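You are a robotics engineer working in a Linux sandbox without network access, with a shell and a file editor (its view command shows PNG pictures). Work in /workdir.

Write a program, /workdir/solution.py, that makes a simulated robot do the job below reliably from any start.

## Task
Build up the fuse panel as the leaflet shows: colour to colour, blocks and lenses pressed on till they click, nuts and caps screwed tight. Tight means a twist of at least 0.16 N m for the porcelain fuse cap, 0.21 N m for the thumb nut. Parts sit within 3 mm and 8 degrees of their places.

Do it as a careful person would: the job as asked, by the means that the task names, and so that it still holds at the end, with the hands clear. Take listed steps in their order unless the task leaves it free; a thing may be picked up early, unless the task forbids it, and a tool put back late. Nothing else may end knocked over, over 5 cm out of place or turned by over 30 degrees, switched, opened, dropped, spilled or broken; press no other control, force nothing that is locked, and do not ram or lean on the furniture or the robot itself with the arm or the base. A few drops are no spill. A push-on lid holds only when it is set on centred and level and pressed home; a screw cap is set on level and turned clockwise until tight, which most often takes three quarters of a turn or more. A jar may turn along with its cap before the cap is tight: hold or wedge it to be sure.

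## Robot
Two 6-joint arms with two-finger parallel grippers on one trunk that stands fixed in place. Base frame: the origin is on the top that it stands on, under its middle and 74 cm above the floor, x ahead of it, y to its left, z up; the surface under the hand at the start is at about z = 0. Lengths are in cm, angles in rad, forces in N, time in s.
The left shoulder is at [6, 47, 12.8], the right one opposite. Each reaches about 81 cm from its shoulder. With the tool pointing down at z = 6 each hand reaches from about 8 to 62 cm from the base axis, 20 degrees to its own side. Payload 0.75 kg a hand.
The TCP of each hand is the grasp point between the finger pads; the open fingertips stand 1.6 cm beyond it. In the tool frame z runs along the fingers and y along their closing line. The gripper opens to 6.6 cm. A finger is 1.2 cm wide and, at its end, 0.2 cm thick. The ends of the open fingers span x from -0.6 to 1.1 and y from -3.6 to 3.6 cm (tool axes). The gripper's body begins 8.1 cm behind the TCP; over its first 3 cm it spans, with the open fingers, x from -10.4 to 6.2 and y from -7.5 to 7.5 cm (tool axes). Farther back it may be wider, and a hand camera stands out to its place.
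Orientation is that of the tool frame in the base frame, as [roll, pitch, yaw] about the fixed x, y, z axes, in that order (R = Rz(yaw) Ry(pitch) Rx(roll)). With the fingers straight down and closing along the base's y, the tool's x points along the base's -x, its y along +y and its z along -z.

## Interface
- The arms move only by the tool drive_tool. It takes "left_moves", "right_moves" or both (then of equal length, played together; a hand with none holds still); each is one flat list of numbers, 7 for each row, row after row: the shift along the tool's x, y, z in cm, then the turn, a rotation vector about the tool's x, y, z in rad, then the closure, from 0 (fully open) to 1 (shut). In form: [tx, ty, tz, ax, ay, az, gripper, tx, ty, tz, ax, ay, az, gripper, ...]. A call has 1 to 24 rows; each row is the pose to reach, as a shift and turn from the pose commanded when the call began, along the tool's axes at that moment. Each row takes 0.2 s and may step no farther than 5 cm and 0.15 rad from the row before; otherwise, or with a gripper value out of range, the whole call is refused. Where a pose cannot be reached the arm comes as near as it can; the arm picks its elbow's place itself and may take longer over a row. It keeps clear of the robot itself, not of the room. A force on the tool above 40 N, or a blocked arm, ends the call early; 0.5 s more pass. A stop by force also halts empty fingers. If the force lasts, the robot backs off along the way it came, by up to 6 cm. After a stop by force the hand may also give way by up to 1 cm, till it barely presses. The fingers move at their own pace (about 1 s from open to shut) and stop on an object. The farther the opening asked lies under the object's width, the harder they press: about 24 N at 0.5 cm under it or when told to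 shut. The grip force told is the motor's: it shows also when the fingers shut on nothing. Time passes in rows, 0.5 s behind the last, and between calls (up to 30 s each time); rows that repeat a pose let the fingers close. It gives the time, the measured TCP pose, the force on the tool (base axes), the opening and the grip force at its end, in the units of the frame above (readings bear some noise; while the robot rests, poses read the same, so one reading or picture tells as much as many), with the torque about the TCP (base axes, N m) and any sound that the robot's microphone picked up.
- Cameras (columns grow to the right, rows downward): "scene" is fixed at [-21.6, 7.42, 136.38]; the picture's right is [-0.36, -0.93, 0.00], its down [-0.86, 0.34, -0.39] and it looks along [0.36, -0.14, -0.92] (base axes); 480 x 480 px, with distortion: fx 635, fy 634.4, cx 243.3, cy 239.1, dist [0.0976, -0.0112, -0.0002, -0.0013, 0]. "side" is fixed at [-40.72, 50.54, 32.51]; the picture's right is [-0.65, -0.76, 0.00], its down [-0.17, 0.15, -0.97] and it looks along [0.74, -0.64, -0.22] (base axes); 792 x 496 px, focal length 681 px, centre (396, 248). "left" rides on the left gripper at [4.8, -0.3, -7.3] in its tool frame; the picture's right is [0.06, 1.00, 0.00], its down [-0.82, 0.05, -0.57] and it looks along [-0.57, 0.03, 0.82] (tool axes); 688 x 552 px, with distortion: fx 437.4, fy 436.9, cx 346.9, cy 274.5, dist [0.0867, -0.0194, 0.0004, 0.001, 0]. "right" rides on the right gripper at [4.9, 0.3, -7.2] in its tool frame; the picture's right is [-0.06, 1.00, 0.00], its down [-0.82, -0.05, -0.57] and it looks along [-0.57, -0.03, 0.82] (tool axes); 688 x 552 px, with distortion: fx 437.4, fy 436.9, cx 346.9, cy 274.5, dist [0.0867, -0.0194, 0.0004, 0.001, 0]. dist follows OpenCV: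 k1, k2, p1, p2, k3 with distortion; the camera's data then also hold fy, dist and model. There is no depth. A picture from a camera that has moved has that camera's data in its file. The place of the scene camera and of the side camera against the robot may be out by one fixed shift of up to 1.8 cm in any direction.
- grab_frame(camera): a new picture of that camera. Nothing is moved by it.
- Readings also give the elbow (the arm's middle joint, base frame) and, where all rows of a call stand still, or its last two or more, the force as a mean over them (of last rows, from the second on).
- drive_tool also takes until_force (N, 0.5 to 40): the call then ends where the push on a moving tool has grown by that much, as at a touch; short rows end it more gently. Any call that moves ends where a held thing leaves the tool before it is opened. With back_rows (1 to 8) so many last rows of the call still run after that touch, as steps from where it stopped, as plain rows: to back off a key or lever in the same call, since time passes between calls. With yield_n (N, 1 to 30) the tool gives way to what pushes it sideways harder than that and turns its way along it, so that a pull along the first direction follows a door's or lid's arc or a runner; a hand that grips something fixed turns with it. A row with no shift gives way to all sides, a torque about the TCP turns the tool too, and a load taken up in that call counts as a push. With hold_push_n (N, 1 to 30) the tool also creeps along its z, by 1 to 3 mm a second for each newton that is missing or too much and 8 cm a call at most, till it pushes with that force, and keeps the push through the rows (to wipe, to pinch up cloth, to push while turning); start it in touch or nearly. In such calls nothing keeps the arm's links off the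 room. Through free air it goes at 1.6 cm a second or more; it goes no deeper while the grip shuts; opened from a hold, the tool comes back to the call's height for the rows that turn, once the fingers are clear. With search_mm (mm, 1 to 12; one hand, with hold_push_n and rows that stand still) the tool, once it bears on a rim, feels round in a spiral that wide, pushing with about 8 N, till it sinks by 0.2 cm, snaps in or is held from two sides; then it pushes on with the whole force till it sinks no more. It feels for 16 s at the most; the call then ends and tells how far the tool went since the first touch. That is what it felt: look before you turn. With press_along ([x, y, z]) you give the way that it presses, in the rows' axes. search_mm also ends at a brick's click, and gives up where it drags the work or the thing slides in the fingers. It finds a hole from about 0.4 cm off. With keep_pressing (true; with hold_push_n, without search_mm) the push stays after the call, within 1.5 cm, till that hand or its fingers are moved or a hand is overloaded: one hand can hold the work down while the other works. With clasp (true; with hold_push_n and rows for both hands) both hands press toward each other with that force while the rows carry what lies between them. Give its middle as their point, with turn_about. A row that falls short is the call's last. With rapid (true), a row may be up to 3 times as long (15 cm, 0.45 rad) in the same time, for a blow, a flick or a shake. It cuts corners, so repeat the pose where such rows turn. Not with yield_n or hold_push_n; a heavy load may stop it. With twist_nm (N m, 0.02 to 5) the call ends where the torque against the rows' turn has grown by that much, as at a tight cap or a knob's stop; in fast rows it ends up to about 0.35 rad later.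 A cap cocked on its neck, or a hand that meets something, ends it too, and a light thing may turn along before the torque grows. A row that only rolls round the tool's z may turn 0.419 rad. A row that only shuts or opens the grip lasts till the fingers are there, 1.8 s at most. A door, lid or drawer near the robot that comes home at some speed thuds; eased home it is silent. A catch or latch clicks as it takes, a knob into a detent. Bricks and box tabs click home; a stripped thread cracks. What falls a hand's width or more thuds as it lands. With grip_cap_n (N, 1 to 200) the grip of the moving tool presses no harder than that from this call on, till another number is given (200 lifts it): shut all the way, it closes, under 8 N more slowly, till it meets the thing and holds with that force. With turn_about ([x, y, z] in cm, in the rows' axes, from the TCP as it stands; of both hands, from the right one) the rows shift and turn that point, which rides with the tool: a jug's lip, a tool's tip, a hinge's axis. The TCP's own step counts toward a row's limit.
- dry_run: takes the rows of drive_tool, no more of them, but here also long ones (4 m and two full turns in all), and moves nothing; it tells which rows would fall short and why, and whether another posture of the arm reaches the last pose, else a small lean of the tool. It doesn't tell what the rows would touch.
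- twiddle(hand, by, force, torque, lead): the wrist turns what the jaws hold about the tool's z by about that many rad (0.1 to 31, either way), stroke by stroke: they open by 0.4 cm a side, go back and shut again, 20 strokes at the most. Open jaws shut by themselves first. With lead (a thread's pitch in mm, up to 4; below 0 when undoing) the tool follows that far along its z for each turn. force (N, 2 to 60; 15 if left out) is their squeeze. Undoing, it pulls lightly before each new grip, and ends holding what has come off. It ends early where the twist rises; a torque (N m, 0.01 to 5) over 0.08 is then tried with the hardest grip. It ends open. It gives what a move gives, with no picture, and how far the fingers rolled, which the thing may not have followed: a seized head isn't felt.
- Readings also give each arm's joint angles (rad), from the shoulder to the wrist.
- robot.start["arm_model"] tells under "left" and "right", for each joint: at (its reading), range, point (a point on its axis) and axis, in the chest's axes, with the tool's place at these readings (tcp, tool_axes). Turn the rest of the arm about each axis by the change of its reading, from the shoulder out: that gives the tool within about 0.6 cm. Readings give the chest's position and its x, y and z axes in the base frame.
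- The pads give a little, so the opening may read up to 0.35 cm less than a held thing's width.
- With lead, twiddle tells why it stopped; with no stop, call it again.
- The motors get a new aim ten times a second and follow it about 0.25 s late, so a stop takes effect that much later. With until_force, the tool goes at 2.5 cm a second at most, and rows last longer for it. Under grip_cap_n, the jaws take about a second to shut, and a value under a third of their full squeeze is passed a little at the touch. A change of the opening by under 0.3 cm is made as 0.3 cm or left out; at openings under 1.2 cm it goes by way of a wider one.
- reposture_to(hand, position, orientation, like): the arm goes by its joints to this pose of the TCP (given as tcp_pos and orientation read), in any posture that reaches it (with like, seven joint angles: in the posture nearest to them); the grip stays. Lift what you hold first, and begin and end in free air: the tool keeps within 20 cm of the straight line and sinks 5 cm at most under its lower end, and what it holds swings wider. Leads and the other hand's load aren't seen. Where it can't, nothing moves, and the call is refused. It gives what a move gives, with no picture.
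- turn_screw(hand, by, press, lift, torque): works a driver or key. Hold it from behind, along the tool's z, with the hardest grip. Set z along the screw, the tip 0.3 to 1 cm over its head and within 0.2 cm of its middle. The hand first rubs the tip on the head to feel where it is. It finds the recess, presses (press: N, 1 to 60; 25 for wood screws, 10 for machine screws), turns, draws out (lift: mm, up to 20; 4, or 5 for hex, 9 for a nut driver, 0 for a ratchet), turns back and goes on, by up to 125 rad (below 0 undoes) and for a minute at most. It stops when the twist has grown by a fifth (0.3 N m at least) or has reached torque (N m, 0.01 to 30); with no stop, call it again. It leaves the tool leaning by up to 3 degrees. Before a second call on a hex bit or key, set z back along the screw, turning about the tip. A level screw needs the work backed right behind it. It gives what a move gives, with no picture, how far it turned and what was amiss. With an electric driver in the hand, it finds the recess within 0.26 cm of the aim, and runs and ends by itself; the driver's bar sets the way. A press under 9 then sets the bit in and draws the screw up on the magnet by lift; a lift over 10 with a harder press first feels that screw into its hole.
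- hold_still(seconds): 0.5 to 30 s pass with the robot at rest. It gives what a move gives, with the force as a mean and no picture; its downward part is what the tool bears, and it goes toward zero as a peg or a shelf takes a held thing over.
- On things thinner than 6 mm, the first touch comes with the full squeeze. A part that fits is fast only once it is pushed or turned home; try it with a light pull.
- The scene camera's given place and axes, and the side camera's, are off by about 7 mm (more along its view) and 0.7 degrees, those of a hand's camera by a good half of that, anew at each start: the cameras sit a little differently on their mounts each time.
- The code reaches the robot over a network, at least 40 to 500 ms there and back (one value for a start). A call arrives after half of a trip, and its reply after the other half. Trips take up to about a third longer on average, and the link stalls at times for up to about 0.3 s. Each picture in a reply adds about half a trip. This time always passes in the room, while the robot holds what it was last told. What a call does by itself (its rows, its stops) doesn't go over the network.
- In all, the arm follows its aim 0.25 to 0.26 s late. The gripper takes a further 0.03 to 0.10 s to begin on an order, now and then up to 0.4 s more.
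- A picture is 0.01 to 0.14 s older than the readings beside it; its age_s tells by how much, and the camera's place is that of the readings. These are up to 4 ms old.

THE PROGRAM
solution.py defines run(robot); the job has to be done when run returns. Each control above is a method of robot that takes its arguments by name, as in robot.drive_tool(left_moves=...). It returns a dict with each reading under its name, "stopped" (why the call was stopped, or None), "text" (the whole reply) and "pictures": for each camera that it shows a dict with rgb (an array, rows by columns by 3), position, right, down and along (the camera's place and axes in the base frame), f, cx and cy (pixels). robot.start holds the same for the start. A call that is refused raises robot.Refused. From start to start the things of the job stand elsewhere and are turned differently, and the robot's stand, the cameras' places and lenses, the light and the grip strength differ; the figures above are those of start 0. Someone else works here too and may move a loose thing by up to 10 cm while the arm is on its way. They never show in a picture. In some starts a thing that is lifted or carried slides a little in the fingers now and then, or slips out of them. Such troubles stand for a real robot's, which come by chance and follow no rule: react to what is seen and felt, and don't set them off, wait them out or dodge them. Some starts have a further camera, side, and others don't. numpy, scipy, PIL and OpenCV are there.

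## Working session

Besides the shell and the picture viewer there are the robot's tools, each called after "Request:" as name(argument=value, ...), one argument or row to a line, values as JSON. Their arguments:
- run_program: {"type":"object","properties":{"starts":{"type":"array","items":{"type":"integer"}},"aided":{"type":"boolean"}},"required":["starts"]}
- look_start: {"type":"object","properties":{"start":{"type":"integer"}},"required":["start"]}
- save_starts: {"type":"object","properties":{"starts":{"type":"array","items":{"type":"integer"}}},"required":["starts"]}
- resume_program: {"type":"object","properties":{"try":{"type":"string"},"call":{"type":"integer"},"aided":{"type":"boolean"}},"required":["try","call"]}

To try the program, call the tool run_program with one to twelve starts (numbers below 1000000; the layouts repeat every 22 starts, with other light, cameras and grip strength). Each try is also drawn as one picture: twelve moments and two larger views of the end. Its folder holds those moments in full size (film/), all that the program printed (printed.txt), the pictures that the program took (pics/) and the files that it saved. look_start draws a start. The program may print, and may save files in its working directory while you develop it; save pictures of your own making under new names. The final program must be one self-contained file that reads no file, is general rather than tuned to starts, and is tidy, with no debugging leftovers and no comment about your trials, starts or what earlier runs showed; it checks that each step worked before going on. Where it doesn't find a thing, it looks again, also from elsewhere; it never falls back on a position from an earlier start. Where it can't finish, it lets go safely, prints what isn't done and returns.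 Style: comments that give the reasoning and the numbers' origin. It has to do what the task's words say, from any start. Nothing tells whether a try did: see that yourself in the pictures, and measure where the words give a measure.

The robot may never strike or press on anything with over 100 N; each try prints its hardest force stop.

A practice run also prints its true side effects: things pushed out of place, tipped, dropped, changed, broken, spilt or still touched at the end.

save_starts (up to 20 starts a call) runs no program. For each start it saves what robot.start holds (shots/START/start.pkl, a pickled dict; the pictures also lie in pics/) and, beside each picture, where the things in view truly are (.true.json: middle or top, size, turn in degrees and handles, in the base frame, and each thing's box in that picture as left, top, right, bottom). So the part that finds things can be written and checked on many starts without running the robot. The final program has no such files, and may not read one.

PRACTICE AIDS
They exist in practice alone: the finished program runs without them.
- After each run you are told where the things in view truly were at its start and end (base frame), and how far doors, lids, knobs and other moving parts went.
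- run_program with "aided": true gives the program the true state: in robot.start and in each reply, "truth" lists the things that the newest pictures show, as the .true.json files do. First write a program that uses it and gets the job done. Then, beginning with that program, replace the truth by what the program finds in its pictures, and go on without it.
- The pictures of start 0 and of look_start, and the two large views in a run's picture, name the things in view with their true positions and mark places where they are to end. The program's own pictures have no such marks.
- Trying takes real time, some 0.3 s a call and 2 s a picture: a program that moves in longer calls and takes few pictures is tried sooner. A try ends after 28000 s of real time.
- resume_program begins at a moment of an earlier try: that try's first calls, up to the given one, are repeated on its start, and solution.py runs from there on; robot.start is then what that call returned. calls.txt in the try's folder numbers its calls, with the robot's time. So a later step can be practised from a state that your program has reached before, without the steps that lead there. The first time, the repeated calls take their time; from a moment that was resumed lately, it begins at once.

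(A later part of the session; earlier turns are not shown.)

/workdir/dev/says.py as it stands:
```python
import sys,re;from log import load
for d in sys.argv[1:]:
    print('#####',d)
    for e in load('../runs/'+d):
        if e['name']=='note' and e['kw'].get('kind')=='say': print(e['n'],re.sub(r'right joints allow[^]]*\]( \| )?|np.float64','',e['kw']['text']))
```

```bash
cd /workdir/dev; for s in 4 9 12 13 14 15 16 17 18 19 20 21; do echo "== $s"; python3 says.py 014_start$s | grep "TROUBLE\|GUARD\|picked.*False\|search\|salvage\|stray\|take_again\|survey" | cut -c1-230 | awk '!/GUARD/ || ++n<=3'; done
```

```text
== 4
93 survey [(12, (0.88)), (12, (0.87))] [ 15.26 -22.45   0.03] grey cover 0.88, orange lens 0.82, brass nut 0.97, orange lens 0.81, white cap 0.88, green ring 0.77, blue ring 0.85, orange lens 0.87, brass nut 0.97, red ring 0.77, r
115  search lens orange [ 30.08 -42.48]
216    press 9.00 {'search_mm': 4} part [10.76  2.57  1.24] tilt 0.7 q6 0.211 F [2.3, -1.1, -0.2] tw 0.086 w 1.38/33 the right tool went since the first touch: [0.02, -0.28, -0.62] | heard: snap | STOP 5 (right hand): it sank and 
250  search ring red [51.95 13.37]
253  picked red ring False
312    press 9.00 {'search_mm': 4} part [6.39 3.01 2.86] tilt 0.6 q6 0.168 F [0.4, -5.0, 14.8] tw 0.025 w 2.31/33 the right tool went since the first touch: [0.11, 0.0, -0.27]
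365  search cartridge red [30.08 -2.71]
955  search cap white [17.42 -4.93]
== 9
93 survey [(12, (0.87)), (12, (0.87))] [ 19.84 -24.18   0.04] grey cover 0.88, orange lens 0.80, brass nut 0.97, orange lens 0.78, white cap 0.86, green cartridge 0.82, red ring 0.86, green ring 0.93, blue ring 0.93, red cartridge
277    press 9.00 {'search_mm': 4} part [6.48 3.32 3.12] tilt 1.1 q6 0.077 F [8.1, -7.5, 17.5] tw 0.104 w 2.30/33 the right tool went since the first touch: [-0.15, -0.38, 0.0]
390 TROUBLE the panel is not where it was ['build', 'install', 'insert', 'take_aim']
399  search cover grey [ 44.7  -25.21]
454    press 9.00 {'search_mm': 4} part [-10.89  -4.09   4.73] tilt 2.5 q6 -1.878 F [15.7, 11.7, 4.0] tw 0.078 w 2.69/33 the right tool went since the first touch: [-0.03, -0.15, -0.41]
816 TROUBLE the nut does not get tight ['install', 'fasten', 'screw']
824  take_again nut
974  search cap white [26.03 -5.79]
978  picked white cap False
1098  search cap white [14.98  0.05]
1202  search cap white [22.4   0.02]
== 12
93 survey [(12, (0.88)), (12, (0.87))] [ 21.95 -27.35   0.03] grey cover 0.90, orange lens 0.84, orange lens 0.86, brass nut 0.98, brass nut 0.93, orange lens 0.83, white cap 0.90, green cartridge 0.86, blue ring 0.84, red ring 0.
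195    press 9.00 {'search_mm': 4} part [10.73  2.6   1.51] tilt 2.2 q6 -0.958 F [11.0, 6.1, 7.7] tw 0.215 w 1.38/33 the right tool went since the first touch: [-0.24, -0.26, -0.44]
251  picked red ring False
318    press 9.00 {'search_mm': 4} part [6.46 2.98 3.04] tilt 0.4 q6 -1.864 F [-0.5, 0.0, 1.6] tw -0.001 w 2.30/33 the right tool went since the first touch: [-0.02, -0.05, -0.85] | STOP 5 (right hand): it sank and bears again, or
== 13
93 survey [(12, (0.87)), (12, (0.86))] [ 28.28 -14.93   0.02] grey cover 0.89, orange lens 0.81, brass nut 0.97, brass nut 0.92, red cartridge 0.81, green cartridge 0.85, blue cartridge 0.87, blue ring 0.87, orange lens 0.86, red 
101  picked blue block False
383    press 9.00 {'search_mm': 4} part [-6.66  3.23  3.87] tilt 0.7 q6 0.049 F [-1.6, -2.9, 11.2] tw -0.028 w 1.93/33 the right tool went since the first touch: [0.07, 0.02, -0.65]
403 TROUBLE the green cartridge is not home in its place ['_run_module_as_main', '_run_code', '<module>', 'run', 'build']
419  take_again cartridge
695    press 9.00 {'search_mm': 4} part [10.63 -4.25  4.52] tilt 2.3 q6 -1.098 F [-4.5, 8.2, 14.0] tw 0.006 w 2.68/33 the right tool went since the first touch: [-0.04, 0.07, -0.6]
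== 14
93 survey [(11, (0.88)), (12, (0.86))] [ 27.13 -15.52   0.01] grey cover 0.89, orange lens 0.83, brass nut 0.97, orange lens 0.88, blue cartridge 0.86, orange lens 0.85, brass nut 0.97, green ring 0.86, green cartridge 0.86, blue 
511    press 9.00 {'search_mm': 4} part [-10.74  -4.26   5.18] tilt 2.2 q6 -2.429 F [0.9, 3.0, 3.7] tw 0.035 w 2.69/30 the right tool went since the first touch: [-0.12, -0.4, -0.86] | STOP 5 (right hand): it sank and bears again,
== 15
93 survey [(12, (0.87)), (12, (0.87))] [ 27.49 -18.46   0.02] grey cover 0.90, orange lens 0.81, orange lens 0.81, white cap 0.87, brass nut 0.96, brass nut 0.98, red cartridge 0.80, green cartridge 0.82, blue cartridge 0.81, oran
162  search block green [ 48.23 -33.81]
164  picked green block False
188  picked green block False
273  search ring red [26.94 24.51]
286  picked red ring False
536    press 9.00 {'search_mm': 4} part [0.07 0.06 3.91] tilt 2.2 q6 -0.663 F [-3.1, 2.7, 9.6] tw 0.080 w 0.84/33 the right tool went since the first touch: [-0.06, -0.2, -0.1]
== 16
93 survey [(12, (0.87)), (12, (0.86))] [ 14.82 -19.25   0.03] grey cover 0.90, brass nut 0.98, orange lens 0.84, brass nut 0.96, orange lens 0.83, orange lens 0.87, white cap 0.93, green ring 0.88, blue ring 0.90, blue cartridge 0
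145 TROUBLE a part slipped out of the right hand ['slide', 'follow', 'drive']
146  search block blue [  3.78 -16.05]
163  take_again block
188  picked green block False
478    press 9.00 {'search_mm': 4} part [6.52 3.08 4.04] tilt 1.2 q6 -1.501 F [-1.6, -1.5, 1.9] tw 0.012 w 1.96/28 the right tool went since the first touch: [0.0, -0.05, -0.67] | STOP 5 (right hand): it sank and bears again, or i
933 TROUBLE a part slipped out of the right hand ['slide', 'follow', 'drive']
934  search cap white [27.9  -2.52]
970    press 9.00 {'search_mm': 4} part [0.09 2.99 3.83] tilt 1.3 q6 -1.916 F [3.4, -13.8, 12.5] tw 0.079 w 4.11/28 the right tool went since the first touch: [-0.09, 0.02, -0.4]
1065 TROUBLE a part slipped out of the right hand ['insert', 'travel', 'follow', 'drive']
1066  search cap white [16.39 -4.31]
1091  salvage cap
1091  search cap white [ 49.01 -31.33   2.07]
== 17
93 survey [(12, (0.87)), (12, (0.87))] [ 28.11 -13.58   0.02] grey cover 0.87, orange lens 0.83, orange lens 0.83, brass nut 0.97, brass nut 0.92, red cartridge 0.84, orange lens 0.87, white cap 0.85, green cartridge 0.83, blue ri
101  picked blue block False
295    press 9.00 {'search_mm': 4} part [0.02 3.03 3.04] tilt 3.1 q6 -0.150 F [0.1, 6.0, 7.7] tw 0.037 w 2.30/33 the right tool went since the first touch: [-0.08, -0.22, 0.02]
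381    press 9.00 {'search_mm': 4} part [-6.72  3.21  3.73] tilt 0.5 q6 -0.014 F [-3.2, -5.5, 8.3] tw 0.021 w 1.93/33 the right tool went since the first touch: [0.14, 0.08, -0.77]
1032  search cap white [ 12.55 -10.06]
== 18
95 survey [(11, (0.88)), (12, (0.86))] [ 20.1  -28.22   0.02] grey cover 0.89, orange lens 0.85, brass nut 0.97, brass nut 0.98, orange lens 0.88, orange lens 0.88, green cartridge 0.88, blue ring 0.91, red cartridge 0.87, green r
121  picked blue block False
180  search block green [ 47.55 -45.04]
307    press 9.00 {'search_mm': 4} part [6.65 3.32 3.24] tilt 0.5 q6 0.243 F [-1.5, 4.7, 8.0] tw 0.003 w 2.33/33 the right tool went since the first touch: [-0.15, -0.29, -0.45]
== 19
93 survey [(12, (0.88)), (12, (0.87))] [ 28.96 -14.17   0.01] grey cover 0.90, brass nut 0.97, orange lens 0.85, orange lens 0.80, orange lens 0.85, brass nut 0.97, green ring 0.95, blue ring 0.86, white cap 0.96, red ring 0.76, r
101  picked blue block False
201    press 9.00 {'search_mm': 4} part [10.75  2.55  1.48] tilt 1.0 q6 0.712 F [2.0, 1.9, 3.6] tw -0.018 w 1.38/33 the right tool went since the first touch: [-0.46, -0.27, -0.54] | STOP 5 (right hand): it sank and bears again, o
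491   GUARD right [ 16.55 -35.05   4.18] [ 0.84 -0.43  2.66  0.01  0.94  0.58] (row 2: the arm would meet the robot's body; short by 0.3 cm and 0.0 rad)
492   GUARD right [ 16.55 -35.05   4.16] [ 0.84 -0.43  2.66  0.01  0.94  0.58] (row 1: the arm would meet the robot's body; short by 0.7 cm and 0.017 rad)
493   GUARD right [ 16.53 -35.06   4.15] [ 0.84 -0.43  2.66  0.01  0.94  0.58] (row 1: the arm would meet the robot's body; short by 1.0 cm and 0.017 rad)
494 TROUBLE the robot itself is in the way of the right hand ['build', 'fetch', 'pick', 'approach']
527    press 9.00 {'search_mm': 4} part [-10.75  -4.19   5.1 ] tilt 1.2 q6 -2.552 F [0.7, 0.6, 0.2] tw -0.022 w 2.69/33 the right tool went since the first touch: [0.02, -0.14, -0.78] | STOP 5 (right hand): it sank and bears again
659    press 9.00 {'search_mm': 4} part [10.94 -4.24  5.04] tilt 0.3 q6 -0.969 F [-0.5, 0.7, 3.4] tw 0.001 w 2.69/33 the right tool went since the first touch: [0.03, -0.14, -0.69] | STOP 5 (right hand): it sank and bears again, o
814    press 9.00 {'search_mm': 4} part [ 6.1  -3.87  4.65] tilt 1.0 q6 -0.115 F [-1.2, -1.4, 2.0] tw 0.021 w 1.95/33 the right tool went since the first touch: [0.13, 0.13, -0.72] | STOP 5 (right hand): it sank and bears again, o
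828 TROUBLE the orange lens is not home in its place ['_run_module_as_main', '_run_code', '<module>', 'run', 'build']
833  take_again lens
1024 TROUBLE something is in the way of the right hand ['build', 'fetch', 'pick', 'approach']
== 20
93 survey [(12, (0.87)), (12, (0.87))] [ 27.92 -10.4    0.01] grey cover 0.90, brass nut 0.96, brass nut 0.97, red cartridge 0.85, white cap 0.78, red ring 0.91, orange lens 0.85, white cap 0.89, green ring 0.92, green cartridge 0
423  search cartridge blue [58.73 14.18]
426  picked blue cartridge False
646    press 9.00 {'search_mm': 4} part [10.88 -4.22  5.09] tilt 0.1 q6 -0.860 F [-0.5, 0.9, -0.4] tw -0.046 w 2.67/33 the right tool went since the first touch: [-0.11, -0.11, -0.79] | STOP 5 (right hand): it sank and bears again
799    press 9.00 {'search_mm': 4} part [-0.   -4.14  4.54] tilt 0.5 q6 0.115 F [-0.3, -1.2, 2.2] tw -0.037 w 1.95/33 the right tool went since the first touch: [-0.04, -0.06, -0.56] | STOP 5 (right hand): it sank and bears again,
818  picked orange lens False
970 TROUBLE the robot itself is in the way of the right hand ['build', 'fetch', 'pick', 'approach']
999    press 9.00 {'search_mm': 4} part [0.19 3.1  3.85] tilt 1.0 q6 -1.859 F [3.8, 11.4, 6.4] tw -0.172 w 4.05/32 the right tool went since the first touch: [-0.07, -0.52, -0.55]
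1078  search cap white [ 12.67 -14.8 ]
== 21
93 survey [(12, (0.87)), (12, (0.87))] [ 28.01 -13.06   0.02] grey cover 0.88, orange lens 0.86, orange lens 0.77, brass nut 0.97, brass nut 0.98, white cap 0.91, green ring 0.76, blue ring 0.86, blue cartridge 0.85, orange lens 0
153  search block green [ 33.22 -33.93]
155  picked green block False
572  search nut brass [ 14.94 -35.83]
574  picked brass nut False
577  search nut brass [ 15.09 -35.76]
579  picked brass nut False
596  search nut brass [ 32.56 -39.98]
726    press 9.00 {'search_mm': 4} part [-6.46 -4.2   4.4 ] tilt 1.4 q6 1.182 F [1.0, 0.5, 0.6] tw -0.028 w 1.96/31 the right tool went since the first touch: [-0.02, -0.02, -0.11] | heard: snap | STOP 5 (right hand): it sank and 
777    press 9.00 {'search_mm': 4} part [ 6.56 -4.32  4.45] tilt 1.8 q6 0.033 F [3.0, -3.7, 13.0] tw 0.018 w 1.96/31 the right tool went since the first touch: [-0.16, -0.11, -0.05]
835 TROUBLE the robot itself is in the way of the right hand ['build', 'fetch', 'pick', 'approach']
949  search cap white [ 12.56 -17.44]
```

```bash
cd /workdir/src; wc -l *; cat s0_about* s1_geometry* s2_models*
```

```text
    15 s0_about.py
   172 s1_geometry.py
   155 s2_models.py
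   334 s3_vision.py
   232 s4_arm.py
   206 s5_parts.py
   147 s6_scene.py
   322 s7_motion.py
   334 s8_handling.py
   444 s9_building.py
    23 s9z_run.py
  2384 total
"""Builds up the fuse panel as its leaflet shows.

The order is the leaflet's: terminal blocks, gauge rings, cartridges, cover,
thumb nuts, lenses, fuse caps. Only the hands' cameras are used.

1. Both hands look over the table. Views of the panel from many postures
   calibrate each arm, whose readings are some degrees off.
2. Each part is looked at again just before it is picked. If it lies on its
   side or out of the right hand's reach, it is first set down anew.
3. Over its place, part and panel are measured in one picture, so that the
   arm's remaining error cancels.
4. A part counts as built in when it was felt to be fast (a click, its depth,
   the twist) and is then seen to sit well. If not, the step is taken up again
   from what the camera shows.
"""
from collections import namedtuple
from contextlib import suppress
from copy import copy
from dataclasses import dataclass, replace
from functools import lru_cache
from itertools import combinations, groupby, islice, product

import cv2
import numpy as np
from scipy.optimize import least_squares
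from scipy.spatial.transform import Rotation

cv2.setNumThreads(1)


class Trouble(Exception):
    """A step did not work out; the message says which."""


class Slipped(Trouble):
    """The robot reports that the held thing has left the fingers."""


# ---------------------------------------------------------------- geometry
# Poses are 4 x 4 matrices; lengths are in cm, angles in rad.

X, Y, Z = np.eye(3)
norm = np.linalg.norm


def rot_x(a):
    c, s = np.cos(a), np.sin(a)
    return np.array([[1, 0, 0], [0, c, -s], [0, s, c]])


def rot_y(a):
    c, s = np.cos(a), np.sin(a)
    return np.array([[c, 0, s], [0, 1, 0], [-s, 0, c]])


def rot_z(a):
    c, s = np.cos(a), np.sin(a)
    return np.array([[c, -s, 0], [s, c, 0], [0, 0, 1]])


def rot(vector):
    return cv2.Rodrigues(np.array(vector, float))[0]


def rotvec(R):
    return Rotation.from_matrix(R).as_rotvec()


def pose(R=np.eye(3), p=(0, 0, 0)):
    T = np.eye(4)
    T[:3, :3], T[:3, 3] = R, p
    return T


def shift(x=0., y=0., z=0.):
    return pose(p=(x, y, z))


def inv(T):
    return pose(T[:3, :3].T, -T[:3, :3].T @ T[:3, 3])


def apply(T, points):
    return np.asarray(points) @ T[:3, :3].T + T[:3, 3]


def nudged(T, step):
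    """T shifted by step[:3] and turned about its own origin by step[3:], in the outer axes."""
    return pose(rot(step[3:]) @ T[:3, :3], T[:3, 3] + step[:3])


def difference(T, origin):
    """The step that nudges origin to T."""
    return np.r_[T[:3, 3] - origin[:3, 3], rotvec(T[:3, :3] @ origin[:3, :3].T)]


def angle_between(a, b):
    return np.arccos(np.clip(a @ b / norm(a) / norm(b), -1, 1))


def swing(a, b):
    """The smallest rotation that takes the direction a to the direction b."""
    axis = np.cross(a, b)
    return rot(axis / max(norm(axis), 1e-9) * angle_between(a, b))


def yaw_of(T):
    return np.arctan2(T[1, 0], T[0, 0])


def level(T):
    """The nearest pose that lies flat on the table."""
    return pose(rot_z(yaw_of(T)), T[:3, 3] * [1, 1, 0])


def wrap(a):
    return (a + np.pi) % (2 * np.pi) - np.pi


DOWN = np.diag([-1., 1., -1.])      # fingers straight down, closing along y


# -------------------------------------------------------------- kinematics
# Link lengths and joint ranges are those of robot.start["arm_model"]. Of its
# seven joints the third never moves; the other six are a waist, a shoulder,
# an elbow and a spherical wrist.

UPPER_ARM = np.array([5.955, 0., 30.])
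FOREARM = 30.
HAND = 19.975
# Inside the true ranges by a margin for the readings' errors. The elbow is
# kept bent and the wrist on one side of its singularity, so that every pose
# has one posture and straight joint paths join all postures.
JOINT_LOW = np.array([-2.95, -1.75, .45, -1.95, .3, -2.98])
JOINT_HIGH = np.array([2.95, 1.2, 3., 1.95, 2.17, 2.98])


def links(shoulder, q):
    """Elbow, wrist, the six joint axes and the tool's pose at the joint angles q."""
    waist = rot_z(q[0])
    upper = waist @ rot_y(q[1])
    fore = upper @ rot_y(q[2])
    rolled = fore @ rot_z(q[3])
    tool = rolled @ rot_y(q[4]) @ rot_z(q[5])
    elbow = shoulder + upper @ UPPER_ARM
    wrist = elbow + FOREARM * fore[:, 2]
    axes = np.array([Z, waist[:, 1], waist[:, 1], fore[:, 2], rolled[:, 1], tool[:, 2]])
    return elbow, wrist, axes, pose(tool, wrist + HAND * tool[:, 2])


def forward(shoulder, q):
    return links(shoulder, q)[3]


def inverse(shoulder, T):
    """The joint angles for the tool pose T, or None beyond the arm's length."""
    x, y, z = T[:3, 3] - HAND * T[:3, 2] - shoulder
    upper, crook = norm(UPPER_ARM), np.arctan2(UPPER_ARM[0], UPPER_ARM[2])
    cosine = (x * x + y * y + z * z - upper ** 2 - FOREARM ** 2) / (2 * upper * FOREARM)
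    if abs(cosine) > 1:
        return None
    bend = np.arccos(cosine)
    q0, q2 = np.arctan2(y, x), bend + crook
    q1 = np.arctan2(np.hypot(x, y), z) - crook - np.arctan2(FOREARM * np.sin(bend),
                                                            upper + FOREARM * cosine)
    W = (rot_z(q0) @ rot_y(q1 + q2)).T @ T[:3, :3]
    return np.array([q0, q1, q2, np.arctan2(W[1, 2], W[0, 2]),
                     np.arccos(np.clip(W[2, 2], -1, 1)), np.arctan2(W[2, 1], -W[2, 0])])


def jacobian(shoulder, q, point):
    """Shift of a point that rides on the tool, and the tool's turn, per rad of each joint."""
    elbow, wrist, axes, _ = links(shoulder, q)
    pivots = np.array([shoulder, shoulder, elbow, wrist, wrist, wrist])
    return np.r_[np.cross(axes, point - pivots).T, axes.T]


def weight_torque(shoulder, q):
    """Torque (N m) of the arm's own weight about each joint, for links of about 0.75 kg."""
    elbow, wrist, axes, tool = links(shoulder, q)
    pivots = np.array([shoulder, shoulder, elbow, wrist, wrist, wrist])
    torque = np.zeros(6)
    for centre, joints in (((shoulder + elbow) / 2, 2), ((elbow + wrist) / 2, 3),
                           (wrist + 9 * tool[:3, 2], 6)):
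        lever = (centre - pivots[:joints]) / 100
        torque[:joints] += 7.3 * (lever[:, 0] * axes[:joints, 1] - lever[:, 1] * axes[:joints, 0])
    return torque


# ------------------------------------------------------------------ models
# A model is a list of convex shapes. Dimensions were measured by fitting
# these shapes to hand-camera pictures from many sides.

# layer: higher ones cover lower ones. foot: edges below this z lie in their
# own shadow and are not used. facing: a flat mark that shows to this side only.
# glossy: a flat face that may mirror a lamp.
Shape = namedtuple('Shape', 'points colour layer foot facing glossy',
                   defaults=(0, -99., None, False))


def lathe(profile, x=0., y=0., sides=32):
    """Points of a body of revolution with the given (radius, z) profile."""
    a = np.arange(sides) * 2 * np.pi / sides
    return np.concatenate([np.c_[x + r * np.cos(a), y + r * np.sin(a), np.full(sides, z)]
                           for r, z in profile])


def box(x, y, size_x, size_y, bottom, top, rounding=0.):
    signs = np.array(list(product((-1, 1), repeat=3)))
    half = np.array([size_x, size_y, top - bottom]) / 2 - rounding
    corners = signs * half + [x, y, (bottom + top) / 2]
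    if not rounding:
        return corners
    octant = [[np.cos(a) * np.cos(e), np.sin(a) * np.cos(e), np.sin(e)]
              for a in np.radians([0, 30, 60, 90]) for e in np.radians([0, 30, 60])] + [Z]
    return (corners[:, None] + rounding * signs[:, None] * np.array(octant)).reshape(-1, 3)


# The panel's frame: x along the board, y toward the sockets, z = 0 on the table.
BOARD = (26., 13.6, 1.4)
SOCKETS = {'green': (-6.5, 3.), 'red': (0., 3.), 'blue': (6.5, 3.)}
CLIPS = {'blue': (-10.8, 2.6), 'green': (10.8, 2.6)}
LAMPS = [(-6.5, -4.2), (0., -4.2), (6.5, -4.2)]
STUDS = [(-10.8, -4.2), (10.8, -4.2)]
POSTS = [(-10.8, 6.25), (10.8, 6.25)]
NECK_TOP, SPACER_TOP, BULB_TOP, STUD_TOP = 4.01, 3.95, 5.49, 5.96
PLATE, RIB_Y, RIB_TOP = .3, -1., 1.7        # the cover's thickness, and the rib that it is held by


def bare_panel():
    top = BOARD[2]
    shapes = [Shape(box(0, 0, 25.91, 13.55, 0, top, .08), 'board', 0, 1.)]
    for x, y in SOCKETS.values():
        shapes += [Shape(box(x, y, 5.15, 5.15, top, 3.01, .2), 'white', 2, 2.5),
                   Shape(lathe([(1.65, 3.01), (1.65, 3.91), (1.55, NECK_TOP)], x, y), 'brass', 3),
                   Shape(lathe([(1.35, NECK_TOP)], x, y), 'any', 3)]
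    for x, y in LAMPS:
        shapes += [Shape(lathe([(.71, top), (.71, 4.37)], x, y), 'black', 4),
                   Shape(lathe([(.54, 4.37), (.54, 5.16), (.38, BULB_TOP)], x, y), 'bulb', 4)]
    for colour, (x, y) in CLIPS.items():
        shapes.append(Shape(box(x, y, 1.43, 4.6, top, top), colour, 1))
        for end in (-1, 1):
            shapes += [Shape(box(x, y + end * 2.1, 2.2, 1.1, top, 2.), 'any', 2),
                       Shape(box(x, y + end * 2.51, 2.2, .28, 2., 2.), 'steel', 2.5)]
    for places, radius in ((STUDS, .8), (POSTS, .4)):
        for x, y in places:
            shapes += [Shape(lathe([(radius, top), (radius, SPACER_TOP)], x, y), 'any', 4),
                       Shape(lathe([(radius, SPACER_TOP)], x, y), 'steel', 4)]
    for x, y in STUDS:
        shapes.append(Shape(lathe([(.39, SPACER_TOP), (.39, 5.76), (.24, STUD_TOP)], x, y),
                            'steel', 4))
    return shapes


def disc(radius, z, colour, x=0., y=0., layer=0, side=1, glossy=False):
    return Shape(lathe([(radius, z)], x, y), colour, layer, facing=side * Z, glossy=glossy)


@lru_cache(maxsize=None)
def part_model(kind, colour):
    """A part's shapes, upright as it is built in, with z = 0 at its underside."""
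    if kind == 'ring':
        return [Shape(lathe([(1.24, 0), (1.24, 1.78)]), 'dark ' + colour, foot=.5),
                disc(1.24, 1.78, colour, glossy=True), disc(.57, 1.58, 'black', layer=1),
                disc(.57, 0, 'black', layer=1, side=-1)]
    if kind == 'nut':
        return [Shape(lathe([(.85, 0), (.85, .5)]), 'brass', foot=.3),
                Shape(lathe([(1.46, .5), (1.46, 1.5)]), 'dark brass', foot=.3),
                disc(1.46, 1.5, 'brass', glossy=True), disc(.42, 1.5, 'dark brass'),
                disc(1.46, .5, 'brass', side=-1, glossy=True), disc(.45, 0, 'black', side=-1)]
    if kind == 'lens':
        return [Shape(lathe([(1.04, 0), (1.04, 1.66), (.84, 1.97), (.3, 2.1)]), 'orange'),
                disc(.72, 0, 'any', side=-1)]
    if kind == 'block':
        return [Shape(box(0, 0, 1.485, 4.6, 0, 2.06, .1), colour)] + [
            disc(.26, 2.1, 'brass', y=y, layer=1) for y in (-1.45, -.48, .48, 1.45)]
    if kind == 'cartridge':
        body = [(.5, 0, 1.25, 'any'), (1.04, 1.25, 2.2, 'dark white'), (1.04, 2.2, 3.75, colour),
                (1.04, 3.75, 4.5, 'white'), (.9, 4.5, 4.8, 'steel')]
        return [Shape(lathe([(r, low), (r, high)]), coat, glossy=coat == 'steel')
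                for r, low, high, coat in body] + [disc(.535, 4.8, colour)]
    if kind == 'cap':
        return [Shape(lathe([(1.97, 0), (1.97, 1.42)]), 'brass'), disc(1.75, 0, 'any', side=-1),
                Shape(lathe([(2.07, 1.42), (2.07, 5.3), (1.77, 5.8)]), 'white'),
                disc(1.77, 5.8, 'white'), disc(.66, 5.8, 'dark grey')]
    # The cover, in the frame of the panel that it fits.
    shapes = [Shape(box(0, 0, 26, 13.6, PLATE, PLATE), 'grey'),
              Shape(box(0, RIB_Y, 17.5, .8, PLATE, RIB_TOP), 'any', 2)]
    for name, (x, y) in SOCKETS.items():
        shapes += [Shape(lathe([(2.79, PLATE)], x, y + .03, 64), name, 1),
                   Shape(lathe([(2.4, PLATE)], x, y + .03, 64), 'any', 1)]
    return shapes + [disc(radius, PLATE, 'table', x, y, 1)
                     for places, radius in ((LAMPS, .83), (STUDS, .47)) for x, y in places]


def placed(model, T, layer, floor):
    """What shows above a floor of a model that is moved into another model's frame."""
    shapes = [s._replace(points=apply(T, s.points), layer=layer + s.layer / 100, foot=floor + .1,
                         facing=None if s.facing is None else T[:3, :3] @ s.facing) for s in model]
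    return [s._replace(points=np.maximum(s.points, [-99, -99, floor]))
            for s in shapes if s.points[:, 2].max() > floor + .05]


def muted(model):
    """Shapes that hide what lies behind them, but whose own edges are not used."""
    return [shape._replace(colour='any') for shape in model]


def panel_model(built):
    """The panel with the parts built in. Their edges are not used, as they sit with some play."""
    model = bare_panel()
    layer, floor = 4, NECK_TOP
    for cover in (part for part in built if part.kind == 'cover'):
        # Little of the panel itself shows now, so it is located by its cover.
        layer, floor = 9, cover.pose[2, 3] + PLATE
        plate = [shape._replace(points=apply(cover.pose, shape.points), layer=(5, 6, 9)[shape.layer],
                                colour='any' if shape.colour == 'table' else shape.colour)
                 for shape in cover.model]
        standing = placed([shape for shape in model if shape.layer == 4], np.eye(4), layer, floor)
        model = muted(model + standing) + plate
    for part in built:
        if part.kind == 'block':
            model += muted(placed(part.model, part.pose, 2.7, 2.))
        elif part.kind != 'cover':
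            model += muted(placed(part.model, part.pose, layer, floor))
    return model


def finger_shapes(width):
    """The edges of both fingers that the hand's camera sees, in the tool's frame."""
    blade = np.array([[.873, 0, 1.6], [.873, .132, 1.6], [-.13, 0, 1.586],
                      [-2.148, .565, -4], [1.585, 1.782, -2]])
    return [Shape((blade + [0, width / 2, 0]) * [1, side, 1], 'black', foot=-1.95)
            for side in (-1, 1)]


def finger_screens(width):
    """Hulls that cover all of the fingers and their carriages in the hand's picture."""
    blade = [[.873, 0, 1.6], [.873, .132, 1.6], [-.13, 0, 1.586], [-3.05, .82, -6.5], [1.98, 2.7, -4]]
    carriage = [[2.52, .6, -4.2], [2.52, 9, -4.2], [-3.05, 9, -6.5], [-3.05, .82, -6.5]]
    return [(np.array(hull) + [0, width / 2, 0]) * [1, side, 1]
            for hull in (blade, carriage) for side in (-1, 1)]
```

```bash
cd /workdir/src; cat s9_building*
```

```text
# ---------------------------------------------------------------- building

Job = namedtuple('Job', 'kind colour place')
JOBS = ([Job('block', colour, place) for colour, place in CLIPS.items()]
        + [Job(kind, colour, place) for kind in ('ring', 'cartridge')
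           for colour, place in SOCKETS.items()]
        + [Job('cover', 'grey', (0., 0.))]
        + [Job('nut', 'brass', place) for place in STUDS]
        + [Job('lens', 'orange', place) for place in LAMPS]
        + [Job('cap', 'white', place) for place in SOCKETS.values()])

# Heights of a part's underside above the table. entry: where it strikes if it
# is off its place. rest: how far it goes in under a light push. home: where it
# ends. floor: what lies below this cannot be seen then.
Seat = namedtuple('Seat', 'entry rest home floor')
SEATS = {'block': Seat(2.1, 1.6, 1.5, 2.2), 'ring': Seat(4., 3.1, 3.1, 4.1),
         'cartridge': Seat(4.9, 4.1, 3.5, 5.), 'cover': Seat(5.96, 4., 4., 4.),
         'nut': Seat(5.96, 5.1, 4.35, 4.4), 'lens': Seat(5.49, 4.65, 4.5, 4.6),
         'cap': Seat(4.5, 3.97, 3.05, 4.5)}
CLICKING = ('block', 'lens')
HOVER = 9.3     # a held part's underside clears the cartridges and the caps
# tips: the fingertips' height while they turn it. angle: how far it turns from
# the thread's start until it is tight. twist: the twist that the task asks for.
Thread = namedtuple('Thread', 'tips angle twist')
THREADS = {'nut': Thread(4.9, 38., .21), 'cap': Thread(7.1, 18.8, .16)}
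WRIST_FRICTION = .08        # N m; it shows in the wrist's reading
PADS = np.array([.32, 0, TIP])      # where the pads hold a knurl by the whole of its flats
NEARLY = (.3, .3, .2, .004, .004, .02)      # spread of the panel's pose as the hand sees it
TRIES = 7


def clearance(kind):
    """The opening that frees a part in the panel. A block has a socket right beside it."""
    return KINDS[kind].width + (.8 if kind == 'block' else 1.4)


def at_home(job):
    return Part(job.kind, job.colour, shift(*job.place, SEATS[job.kind].home))


def sits_well(job, part):
    """Whether a part, as measured, is within the task's 3 mm and 8 degrees of its place.

    A picture reads a lean about 1 degree too small, and a block or a cartridge,
    whose foot is hidden, about 0.13 cm too high.
    """
    step = difference(part.pose, at_home(job).pose)
    too_high = step[2] - .13 * (job.kind in ('block', 'cartridge'))
    return norm(step[:2]) < .3 and too_high < .27 and norm(step[3:5]) < .095


def seen_in_place(view, panel, job):
    """The part as the view shows it in its place, in the panel's frame."""
    part, seat = at_home(job), SEATS[job.kind]
    model, guess = in_air(part.model, seat.floor - seat.home), panel @ part.pose
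    lean = .15 if job.kind == 'cartridge' else .03      # only a cartridge has room to lean
    drawing = dict(behind='any', spacing=4)
    spread = (.12, .12, .4, lean, lean, .02)
    raised = shift(z=.5) @ guess
    other = scan(view, model, raised, np.array([0, 0, .6, 2 * lean, 2 * lean, 0]), behind='any')
    home = fit(view, model, guess, spread, (10, 6, 4), **drawing)
    off = fit(view, model, guess, spread, (10, 6, 4), start=other, **drawing)
    found = off if off.quality > home.quality + .05 else home
    return replace(part, pose=inv(panel) @ found.pose, score=found.quality)


class Builder(Handler):
    """Builds the parts into the panel with the right hand."""

    def __init__(self, robot):
        super().__init__(robot)
        self.arm = self.arms['right']

    def holding_at(self, job, height, turn):
        """The tool's pose that holds the load upright over its place."""
        return self.scene.panel @ pose(rot_z(turn), (*job.place, height)) @ inv(self.load.held.pose)

    def load_place(self):
        """The middle of the load's underside, in the panel's frame."""
        return (inv(self.scene.panel) @ self.arm.tool @ self.load.held.pose)[:3, 3]

    def awkwardness(self, terrain, T, opening):
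        """The cost of a pose over the panel; it is less if the camera faces the panel's middle."""
        in_view = -T[:3, 0] @ (self.scene.panel[:3, 3] - T[:3, 3])
        return terrain.cost(self.arm, T, opening) - .05 * in_view

    def best_turn(self, job):
        """The load's turn on the panel that leaves the arm most room."""
        terrain, arm, seat = Terrain(self.scene), self.arm, SEATS[job.kind]
        first, last = JOINT_LOW[5], JOINT_HIGH[5]
        if job.kind in THREADS:
            first, last = terrain.free_roll(arm, self.holding_at(job, seat.home, 0))

        def cost(turn):
            low = arm.solve(self.holding_at(job, seat.home, turn))
            if low is None:
                return np.inf
            wished = first + 1 if job.kind in THREADS else 0
            return (self.awkwardness(terrain, self.holding_at(job, HOVER, turn), arm.width)
                    + .3 * abs(low[5] - wished) + 5 * (not first < low[5] < last))

        return min({'cover': [0], 'block': [0, np.pi]}.get(job.kind, HEADINGS), key=cost)

    def locate_panel(self, view, hidden=None):
        """Refine the panel's pose as this posture sees it, so that the arm's errors cancel."""
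        found = fit(view, panel_model(self.scene.built), level(self.scene.panel), NEARLY, (16, 8, 4),
                    hidden=hidden, spacing=4)
        if found.quality > .55:
            self.scene.panel = found.pose
        return found.quality > .55

    def take_aim(self):
        """Measure the load and the panel in one picture."""
        view = self.arm.look()
        held = self.refit(view, 'any')
        if angle_between(held.pose[:3, 2], -Z) > .3:
            raise Trouble(f'the {held} has turned in the fingers')
        if not self.locate_panel(view, screened(view, held)):
            raise Trouble('the panel is not where it was')

    def has_entered(self, job):
        seat, place = SEATS[job.kind], self.load_place()
        return norm(place[:2] - job.place) < .6 and place[2] < (seat.entry + seat.rest) / 2

    def insert(self, job):
        """Lower the load into its place as far as it goes under a light push."""
        arm, seat, turn = self.arm, SEATS[job.kind], self.best_turn(job)
        self.travel(arm, self.holding_at(job, HOVER, turn))
        for _ in range(3):
            self.take_aim()
            arm.heard = ''
            above = self.holding_at(job, seat.entry + .3, turn)
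            if arm.slide(above, .3, until_force=12):
                arm.settle(above, self.load.held.pose[:3, 3], .05)
                arm.slide(self.holding_at(job, seat.rest - .2, turn), .2, until_force=8)
            if not self.has_entered(job) and self.load_place()[2] < seat.entry + .5:
                if arm.press(9, search_mm=4):
                    # The search leaves the command aside; a stop by force puts it back on the hand.
                    arm.drive([shift(z=.3)], until_force=1)
            if self.has_entered(job) or 'snap' in arm.heard:
                return
            arm.slide(shift(z=HOVER - self.load_place()[2]) @ arm.tool, .3)
        raise Trouble(f'the {self.load.held} does not go into its place')

    def press_home(self, job, again):
        """Press the load home, no harder than it takes; whether it has got there.

        Under a push the soft arm bends aside, by up to 0.6 mm for each newton,
        so it is steered back at each step.
        """
        arm, start, seat = self.arm, self.arm.tool, SEATS[job.kind]
        heights, steered = [self.load_place()[2]] * 2, np.zeros(3)
        # The load's height is known to 0.2 cm, a ring's only to 0.4. What goes in
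        # freely is therefore pressed hard only once a picture has shown it too high.
        slack = .5 if seat.rest == seat.home and not again else .2

        def is_home():
            if job.kind in CLICKING:
                return 'snap' in arm.heard
            sinking = heights[-2] - heights[-1] > .1
            return heights[-1] < seat.home + (-.2 if sinking else slack)

        for force in (*range(10, 30, 3), 30):       # 30 N is the most that can be asked for
            if is_home():
                break
            aside = np.clip(apply(start, PADS) - apply(arm.tool, PADS), -.4, .4) * [1, 1, 0]
            arm.press(force, 1.2, aside)
            steered += aside
            heights.append(self.load_place()[2])
        arm.press(1.5, 1., -steered)
        if job.kind == 'cartridge':     # it stays leaning as it is let go
            arm.settle(shift(z=arm.tool[2, 3] - start[2, 3]) @ start, PADS, .08, 3)
        return is_home()

    def let_go(self, kind):
        self.load = None
        self.arm.set_opening(clearance(kind))

    def turn_hand(self, start, roll, speed, **options):
        """From the pose start, turn the hand about the pads' middle till its last joint is at roll."""
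        arm, axis = self.arm, shift(*apply(start, PADS))
        angle = roll - inverse(arm.shoulder, start)[5]
        poses = [axis @ pose(rot_z(-part)) @ inv(axis) @ start
                 for part in np.linspace(0, angle, int(10 * abs(angle)) + 2)]
        path = [arm.solve(T) for T in poses]
        if any(q is None for q in path):
            raise Trouble('the wrist cannot turn there')
        return arm.follow(path, speed, **options) and poses[-1]

    def regrip(self, job, roll):
        """Let go of a nut or cap, turn the open hand back, and shut the fingers on it again."""
        arm = self.arm
        with suppress(Slipped):
            arm.press(1.5)      # takes off the push, so that the arm does not jump
        self.let_go(job.kind)
        R = attitude(yaw_of(arm.tool @ pose(DOWN)))
        tips = apply(self.scene.panel, [*job.place, THREADS[job.kind].tips])
        arm.settle(self.turn_hand(pose(R, tips - R @ PADS), roll, .95), PADS, .08, 3)
        arm.set_opening(0)
        if abs(arm.width + .15 - KINDS[job.kind].width) > .3:
            raise Trouble(f'the {job.kind} is not on its thread')

    def tighten(self, job, wanted):
        """Turn on in small steps till the wrist reads the twist wanted; the most that it kept up."""
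        arm, twists, most = self.arm, [0.], 0.
        for step in range(36):
            # A cap gains 0.5 N m in a whole step; a nut's thread and the pads yield far more.
            angle = .008 if job.kind == 'cap' and twists[-1] > .15 else .025
            arm.drive([shift(*PADS) @ pose(rot_z(angle)) @ shift(*-PADS)] * 2)
            twists.append(arm.twist)
            # Once the knurl is squeezed out to the pads' edge, a sideways push passes for twist.
            aside = apply(inv(self.scene.panel) @ arm.tool, PADS)[:2] - job.place
            if norm(aside) > .42 or arm.width < KINDS[job.kind].width - .32:
                break
            most = max(most, min(np.mean(twists[-2:]), min(twists[-2:]) + .03))
            runs_freely = step > 10 and max(twists[-10:]) < .2
            if most > wanted or runs_freely:
                break
        return most

    def screw(self, job, again):
        """Run the nut or cap in the fingers down its thread, stroke by stroke, and tighten it."""
        arm, thread = self.arm, THREADS[job.kind]
        first, last = Terrain(self.scene).free_roll(arm, arm.tool)
        if again and self.load_place()[2] > SEATS[job.kind].home + .3:
            with suppress(Slipped):     # in case it sits cocked
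                self.turn_hand(arm.tool, first, .5, hold_push_n=3)
        wanted, enough = (margin * thread.twist + WRIST_FRICTION for margin in (1.5, 1.25))
        turned = 0.
        while turned < thread.angle + 25:
            begin = arm.posture[5]
            # A stop takes effect late, so the hand goes slowly where the thread may end.
            gently = again or turned + last - begin > thread.angle - 2
            # The report of a slip also comes when the pads ride over the knurl's corners.
            with suppress(Slipped):
                if self.turn_hand(arm.tool, last, .3 if gently else .85, hold_push_n=3,
                                  twist_nm=.8 * thread.twist) is False:
                    if arm.posture[5] > last - 1:
                        turned += arm.posture[5] - begin
                        self.regrip(job, max(first, last - 1.5))
                        begin = arm.posture[5]
                    most = self.tighten(job, wanted)
                    if most > wanted:
                        return True
                    if most > enough:       # a weak grip may not pass on the whole margin
                        wanted = max(wanted - .02, enough)
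            turned += max(arm.posture[5] - begin, 1)
            self.regrip(job, first)
        raise Trouble(f'the {job.kind} does not get tight')

    def fasten(self, job, again=False):
        """Make the load fast in its place and leave it there; whether it felt right."""
        try:
            if job.kind in THREADS:
                return self.screw(job, again)
            return self.press_home(job, again) or again     # what is home does not click again
        finally:
            self.leave(job)

    def leave(self, job):
        """Open the fingers before anything else, lest they lift the panel, and draw back."""
        self.let_go(job.kind)
        self.scene.built[JOBS.index(job):] = [at_home(job)]
        self.arm.slide(shift(z=4.5) @ self.arm.tool, .3)

    def install(self, job):
        try:
            self.insert(job)
        except Trouble:
            if self.has_entered(job):
                self.leave(job)
            raise
        return self.fasten(job)

    def poses_over(self, job, height, opening, axis=Z):
        """Poses with the fingertips at a height over a place, the best first.

        If the part's axis leans, the fingers are to close the way that it leans.
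        """
        terrain, panel = Terrain(self.scene), self.scene.panel
        point = apply(panel, np.r_[job.place, height] + [0, RIB_Y * (job.kind == 'cover'), 0])
        headings = HEADINGS
        if job.kind in ('block', 'cover'):
            headings = yaw_of(panel) + QUARTER * (job.kind == 'block') + np.array([0, np.pi])
        options = []
        for R in map(attitude, headings):
            T = pose(R, point - R @ PADS)
            if self.arm.solve(T) is not None:
                cost = self.awkwardness(terrain, shift(z=max(HOVER + 1 - height, 0)) @ T, opening)
                options.append((cost + 10 * abs(R[:, 0] @ axis)
                                + .2 * abs(self.arm.solve(T)[5] - self.arm.posture[5]), T))
        return [T for cost, T in sorted(options, key=lambda option: option[0]) if cost < np.inf]

    def find_seated(self, job):
        """The part as it sits in its place, from up to three sides; None if it is not there."""
        index, home = JOBS.index(job), at_home(job)
        self.scene.built[index:] = [home]
        poses = self.poses_over(job, home.points[:, 2].max() + 2.5, clearance(job.kind))
        readings = []
        while poses and len(readings) < 3:
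            self.travel(self.arm, poses[0])
            view = self.arm.look()
            if job.kind != 'cover':     # the cover would be compared with itself
                self.locate_panel(view)
            part = seen_in_place(view, self.scene.panel, job)
            if part.score > .48 and sits_well(job, part):
                if job.kind == 'cover':
                    # It has 0.12 cm of play; what is measured of that is partly the arm's error.
                    step = np.clip(.6 * difference(part.pose, home.pose), -.12, .12)
                    home.pose = nudged(home.pose, step * [1, 1, 0, 0, 0, 1])
                return part
            readings.append(part)
            poses = [T for T in poses if angle_between(T[:3, 0], poses[0][:3, 0]) > 1]
        best = max(readings, key=lambda part: part.score, default=None)
        if best is not None and best.score > .4 and norm(best.pose[:2, 3] - job.place) < .5:
            return best
        del self.scene.built[index:]
        return None

    def take_again(self, job, part):
        """Take hold of a part that is in its place, but is not home or leans."""
        arm, panel, height = self.arm, self.scene.panel, part.pose[2, 3]
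        axis = (panel @ part.pose)[:3, 2]
        arm.opening = min(clearance(job.kind) + 8 * norm(axis[:2]), FULL_WIDTH)
        poses = self.poses_over(job, height + BUILD_GRIPS[job.kind], arm.opening, axis)
        if not poses:
            raise Trouble(f'there is no room to take the {part} again')
        upright = replace(part, pose=panel @ shift(*job.place, height))
        grip = grip_at(arm, upright, poses[0])._replace(opening=arm.opening)
        self.travel(arm, grip.tool @ shift(z=-grip.back))
        self.approach(arm, grip.tool)
        if not self.grasp(upright, grip):
            raise Trouble(f'the {part} is not in its place')

    def find_panel(self):
        """Look for the panel anew, in case it has been moved."""
        model = panel_model(self.scene.built)
        for turn in (0, 1, -1, 2, -2):
            view = self.look_at(self.arm, self.scene.panel[:3, 3], 30, turn)
            covered = any(part.kind == 'cover' for part in self.scene.built)
            found = view and (find_plate(view, model, 4.3 if covered else 2.5, ON_TABLE)
                              or fit(view, model, level(self.scene.panel), ON_TABLE))
            if found and found.quality > .6:
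                self.scene.panel = level(found.pose)
                return
        raise Trouble('the panel is nowhere to be seen')

    def find_stray(self, colour):
        """A part of this colour that lies on the panel, placed by sight lines from several sides."""
        lines = []
        for turn in (0, 1.3, -1.3, 2.6):
            view = self.look_at(self.arm, self.scene.panel[:3, 3] + 3 * Z, 27, turn)
            middle = view and self.scene.stray_patch(view, colour)
            if middle is not None:
                way = view.ground(middle, 0) - view.camera[:3, 3]
                lines.append((view, middle, np.eye(3) - np.outer(way, way) / (way @ way)))
        for some in (*combinations(lines, 3), *combinations(lines, 2)):
            across = np.concatenate([plane for _, _, plane in some])
            eyes = np.concatenate([plane @ view.camera[:3, 3] for view, _, plane in some])
            point = np.linalg.lstsq(across, eyes, rcond=None)[0]
            if abs(across @ point - eyes).max() < .6 and 1.8 < point[2] < 8:
                # It is read as if the table lay just under it.
                view, middle, _ = some[0]
                floor = shift(z=max(point[2] - 1.5, BOARD[2]))
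                view.camera = inv(floor) @ view.camera
                part = identify(view, colour, middle)
                return part and replace(part, pose=floor @ part.pose)
        return None

    def salvage(self, job):
        """If a small part has fallen on the panel, take it back to the table."""
        part = None if job.kind in ('cap', 'cover') else self.find_stray(job.colour)
        if part is None:
            return
        arm, planner, moves = self.arm, Planner(self.scene, self.arms, None), []
        for heading, depth in product(closing_headings(part), (.6, .2, -.2)):
            R = attitude(heading)
            grip = grip_at(arm, part, pose(R, part.waist - R @ [PAD, 0, TIP - depth]))
            moves.append(Move(planner.grip_cost(grip) - depth + .2 * grip.span, grip, None))
        move = cheapest(moves)
        target = move and next(planner.set_downs(part, move.grip, 0, False), None)
        if target is None:
            raise Trouble(f'the {part} lies on the panel, out of reach')
        grip = move.grip
        self.scene.failed_grips.append(grip.tool)
        arm.opening = grip.opening
        self.travel(arm, grip.tool @ shift(z=-grip.back))
        arm.slide(grip.tool, .3, until_force=10)
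        if not self.grasp(part, grip, tolerance=1.):
            raise Trouble(f'the {part} could not be taken off the panel')
        self.load = self.load._replace(part=target[1])
        if not arm.slide(shift(z=4.5) @ arm.tool, .3, until_force=12):
            self.let_go(job.kind)
            raise Trouble(f'the {part} is stuck on the panel')
        self.put_down(target[1])

    def make_room(self):
        """Move a part from between the panel and the arm's base, before the cover narrows that gap."""
        def gap(part):
            beyond = abs(apply(inv(self.scene.panel), part.waist)[:2]) - np.array(BOARD[:2]) / 2
            return norm(np.maximum(beyond, 0)) + norm((part.waist - self.arm.shoulder)[:2]) - BASE_RADIUS

        checked = []
        for _ in range(5):
            part = next((part for part in self.scene.loose if part.kind in ('nut', 'lens')
                         and part.score > SURE and gap(part) < 10), None)
            move = part and Planner(self.scene, self.arms, part).search(part, 2 - part.upright)
            if move is None:
                return
            if not self.look_ahead(part, move, checked) and self.pick(part, move.grip):
                self.put_down(move.target)

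    def build(self, job):
        """Build one part in, and see that it sits well. After a mishap, go on from what is seen."""
        fast = False
        for attempt in range(TRIES):
            try:
                part = None
                if attempt == 0:
                    self.make_room()
                else:
                    lost = self.empty_hands()
                    self.find_panel()
                    part = self.find_seated(job)
                    if part is None and (lost or not self.candidates(job.kind, job.colour)
                                         or attempt > 1):
                        self.salvage(job)
                if part is None or not (fast and sits_well(job, part)):
                    fast = False
                    if part is None:
                        self.fetch(job.kind, job.colour)
                        fast = self.install(job)
                    else:
                        self.take_again(job, part)
                        fast = self.fasten(job, again=True)
                    part = self.find_seated(job)
                if not (part and fast and sits_well(job, part)):
                    raise Trouble(f'the {job.colour} {job.kind} is not home in its place')
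                return
            except Trouble:
                if attempt == TRIES - 1:
                    raise
```

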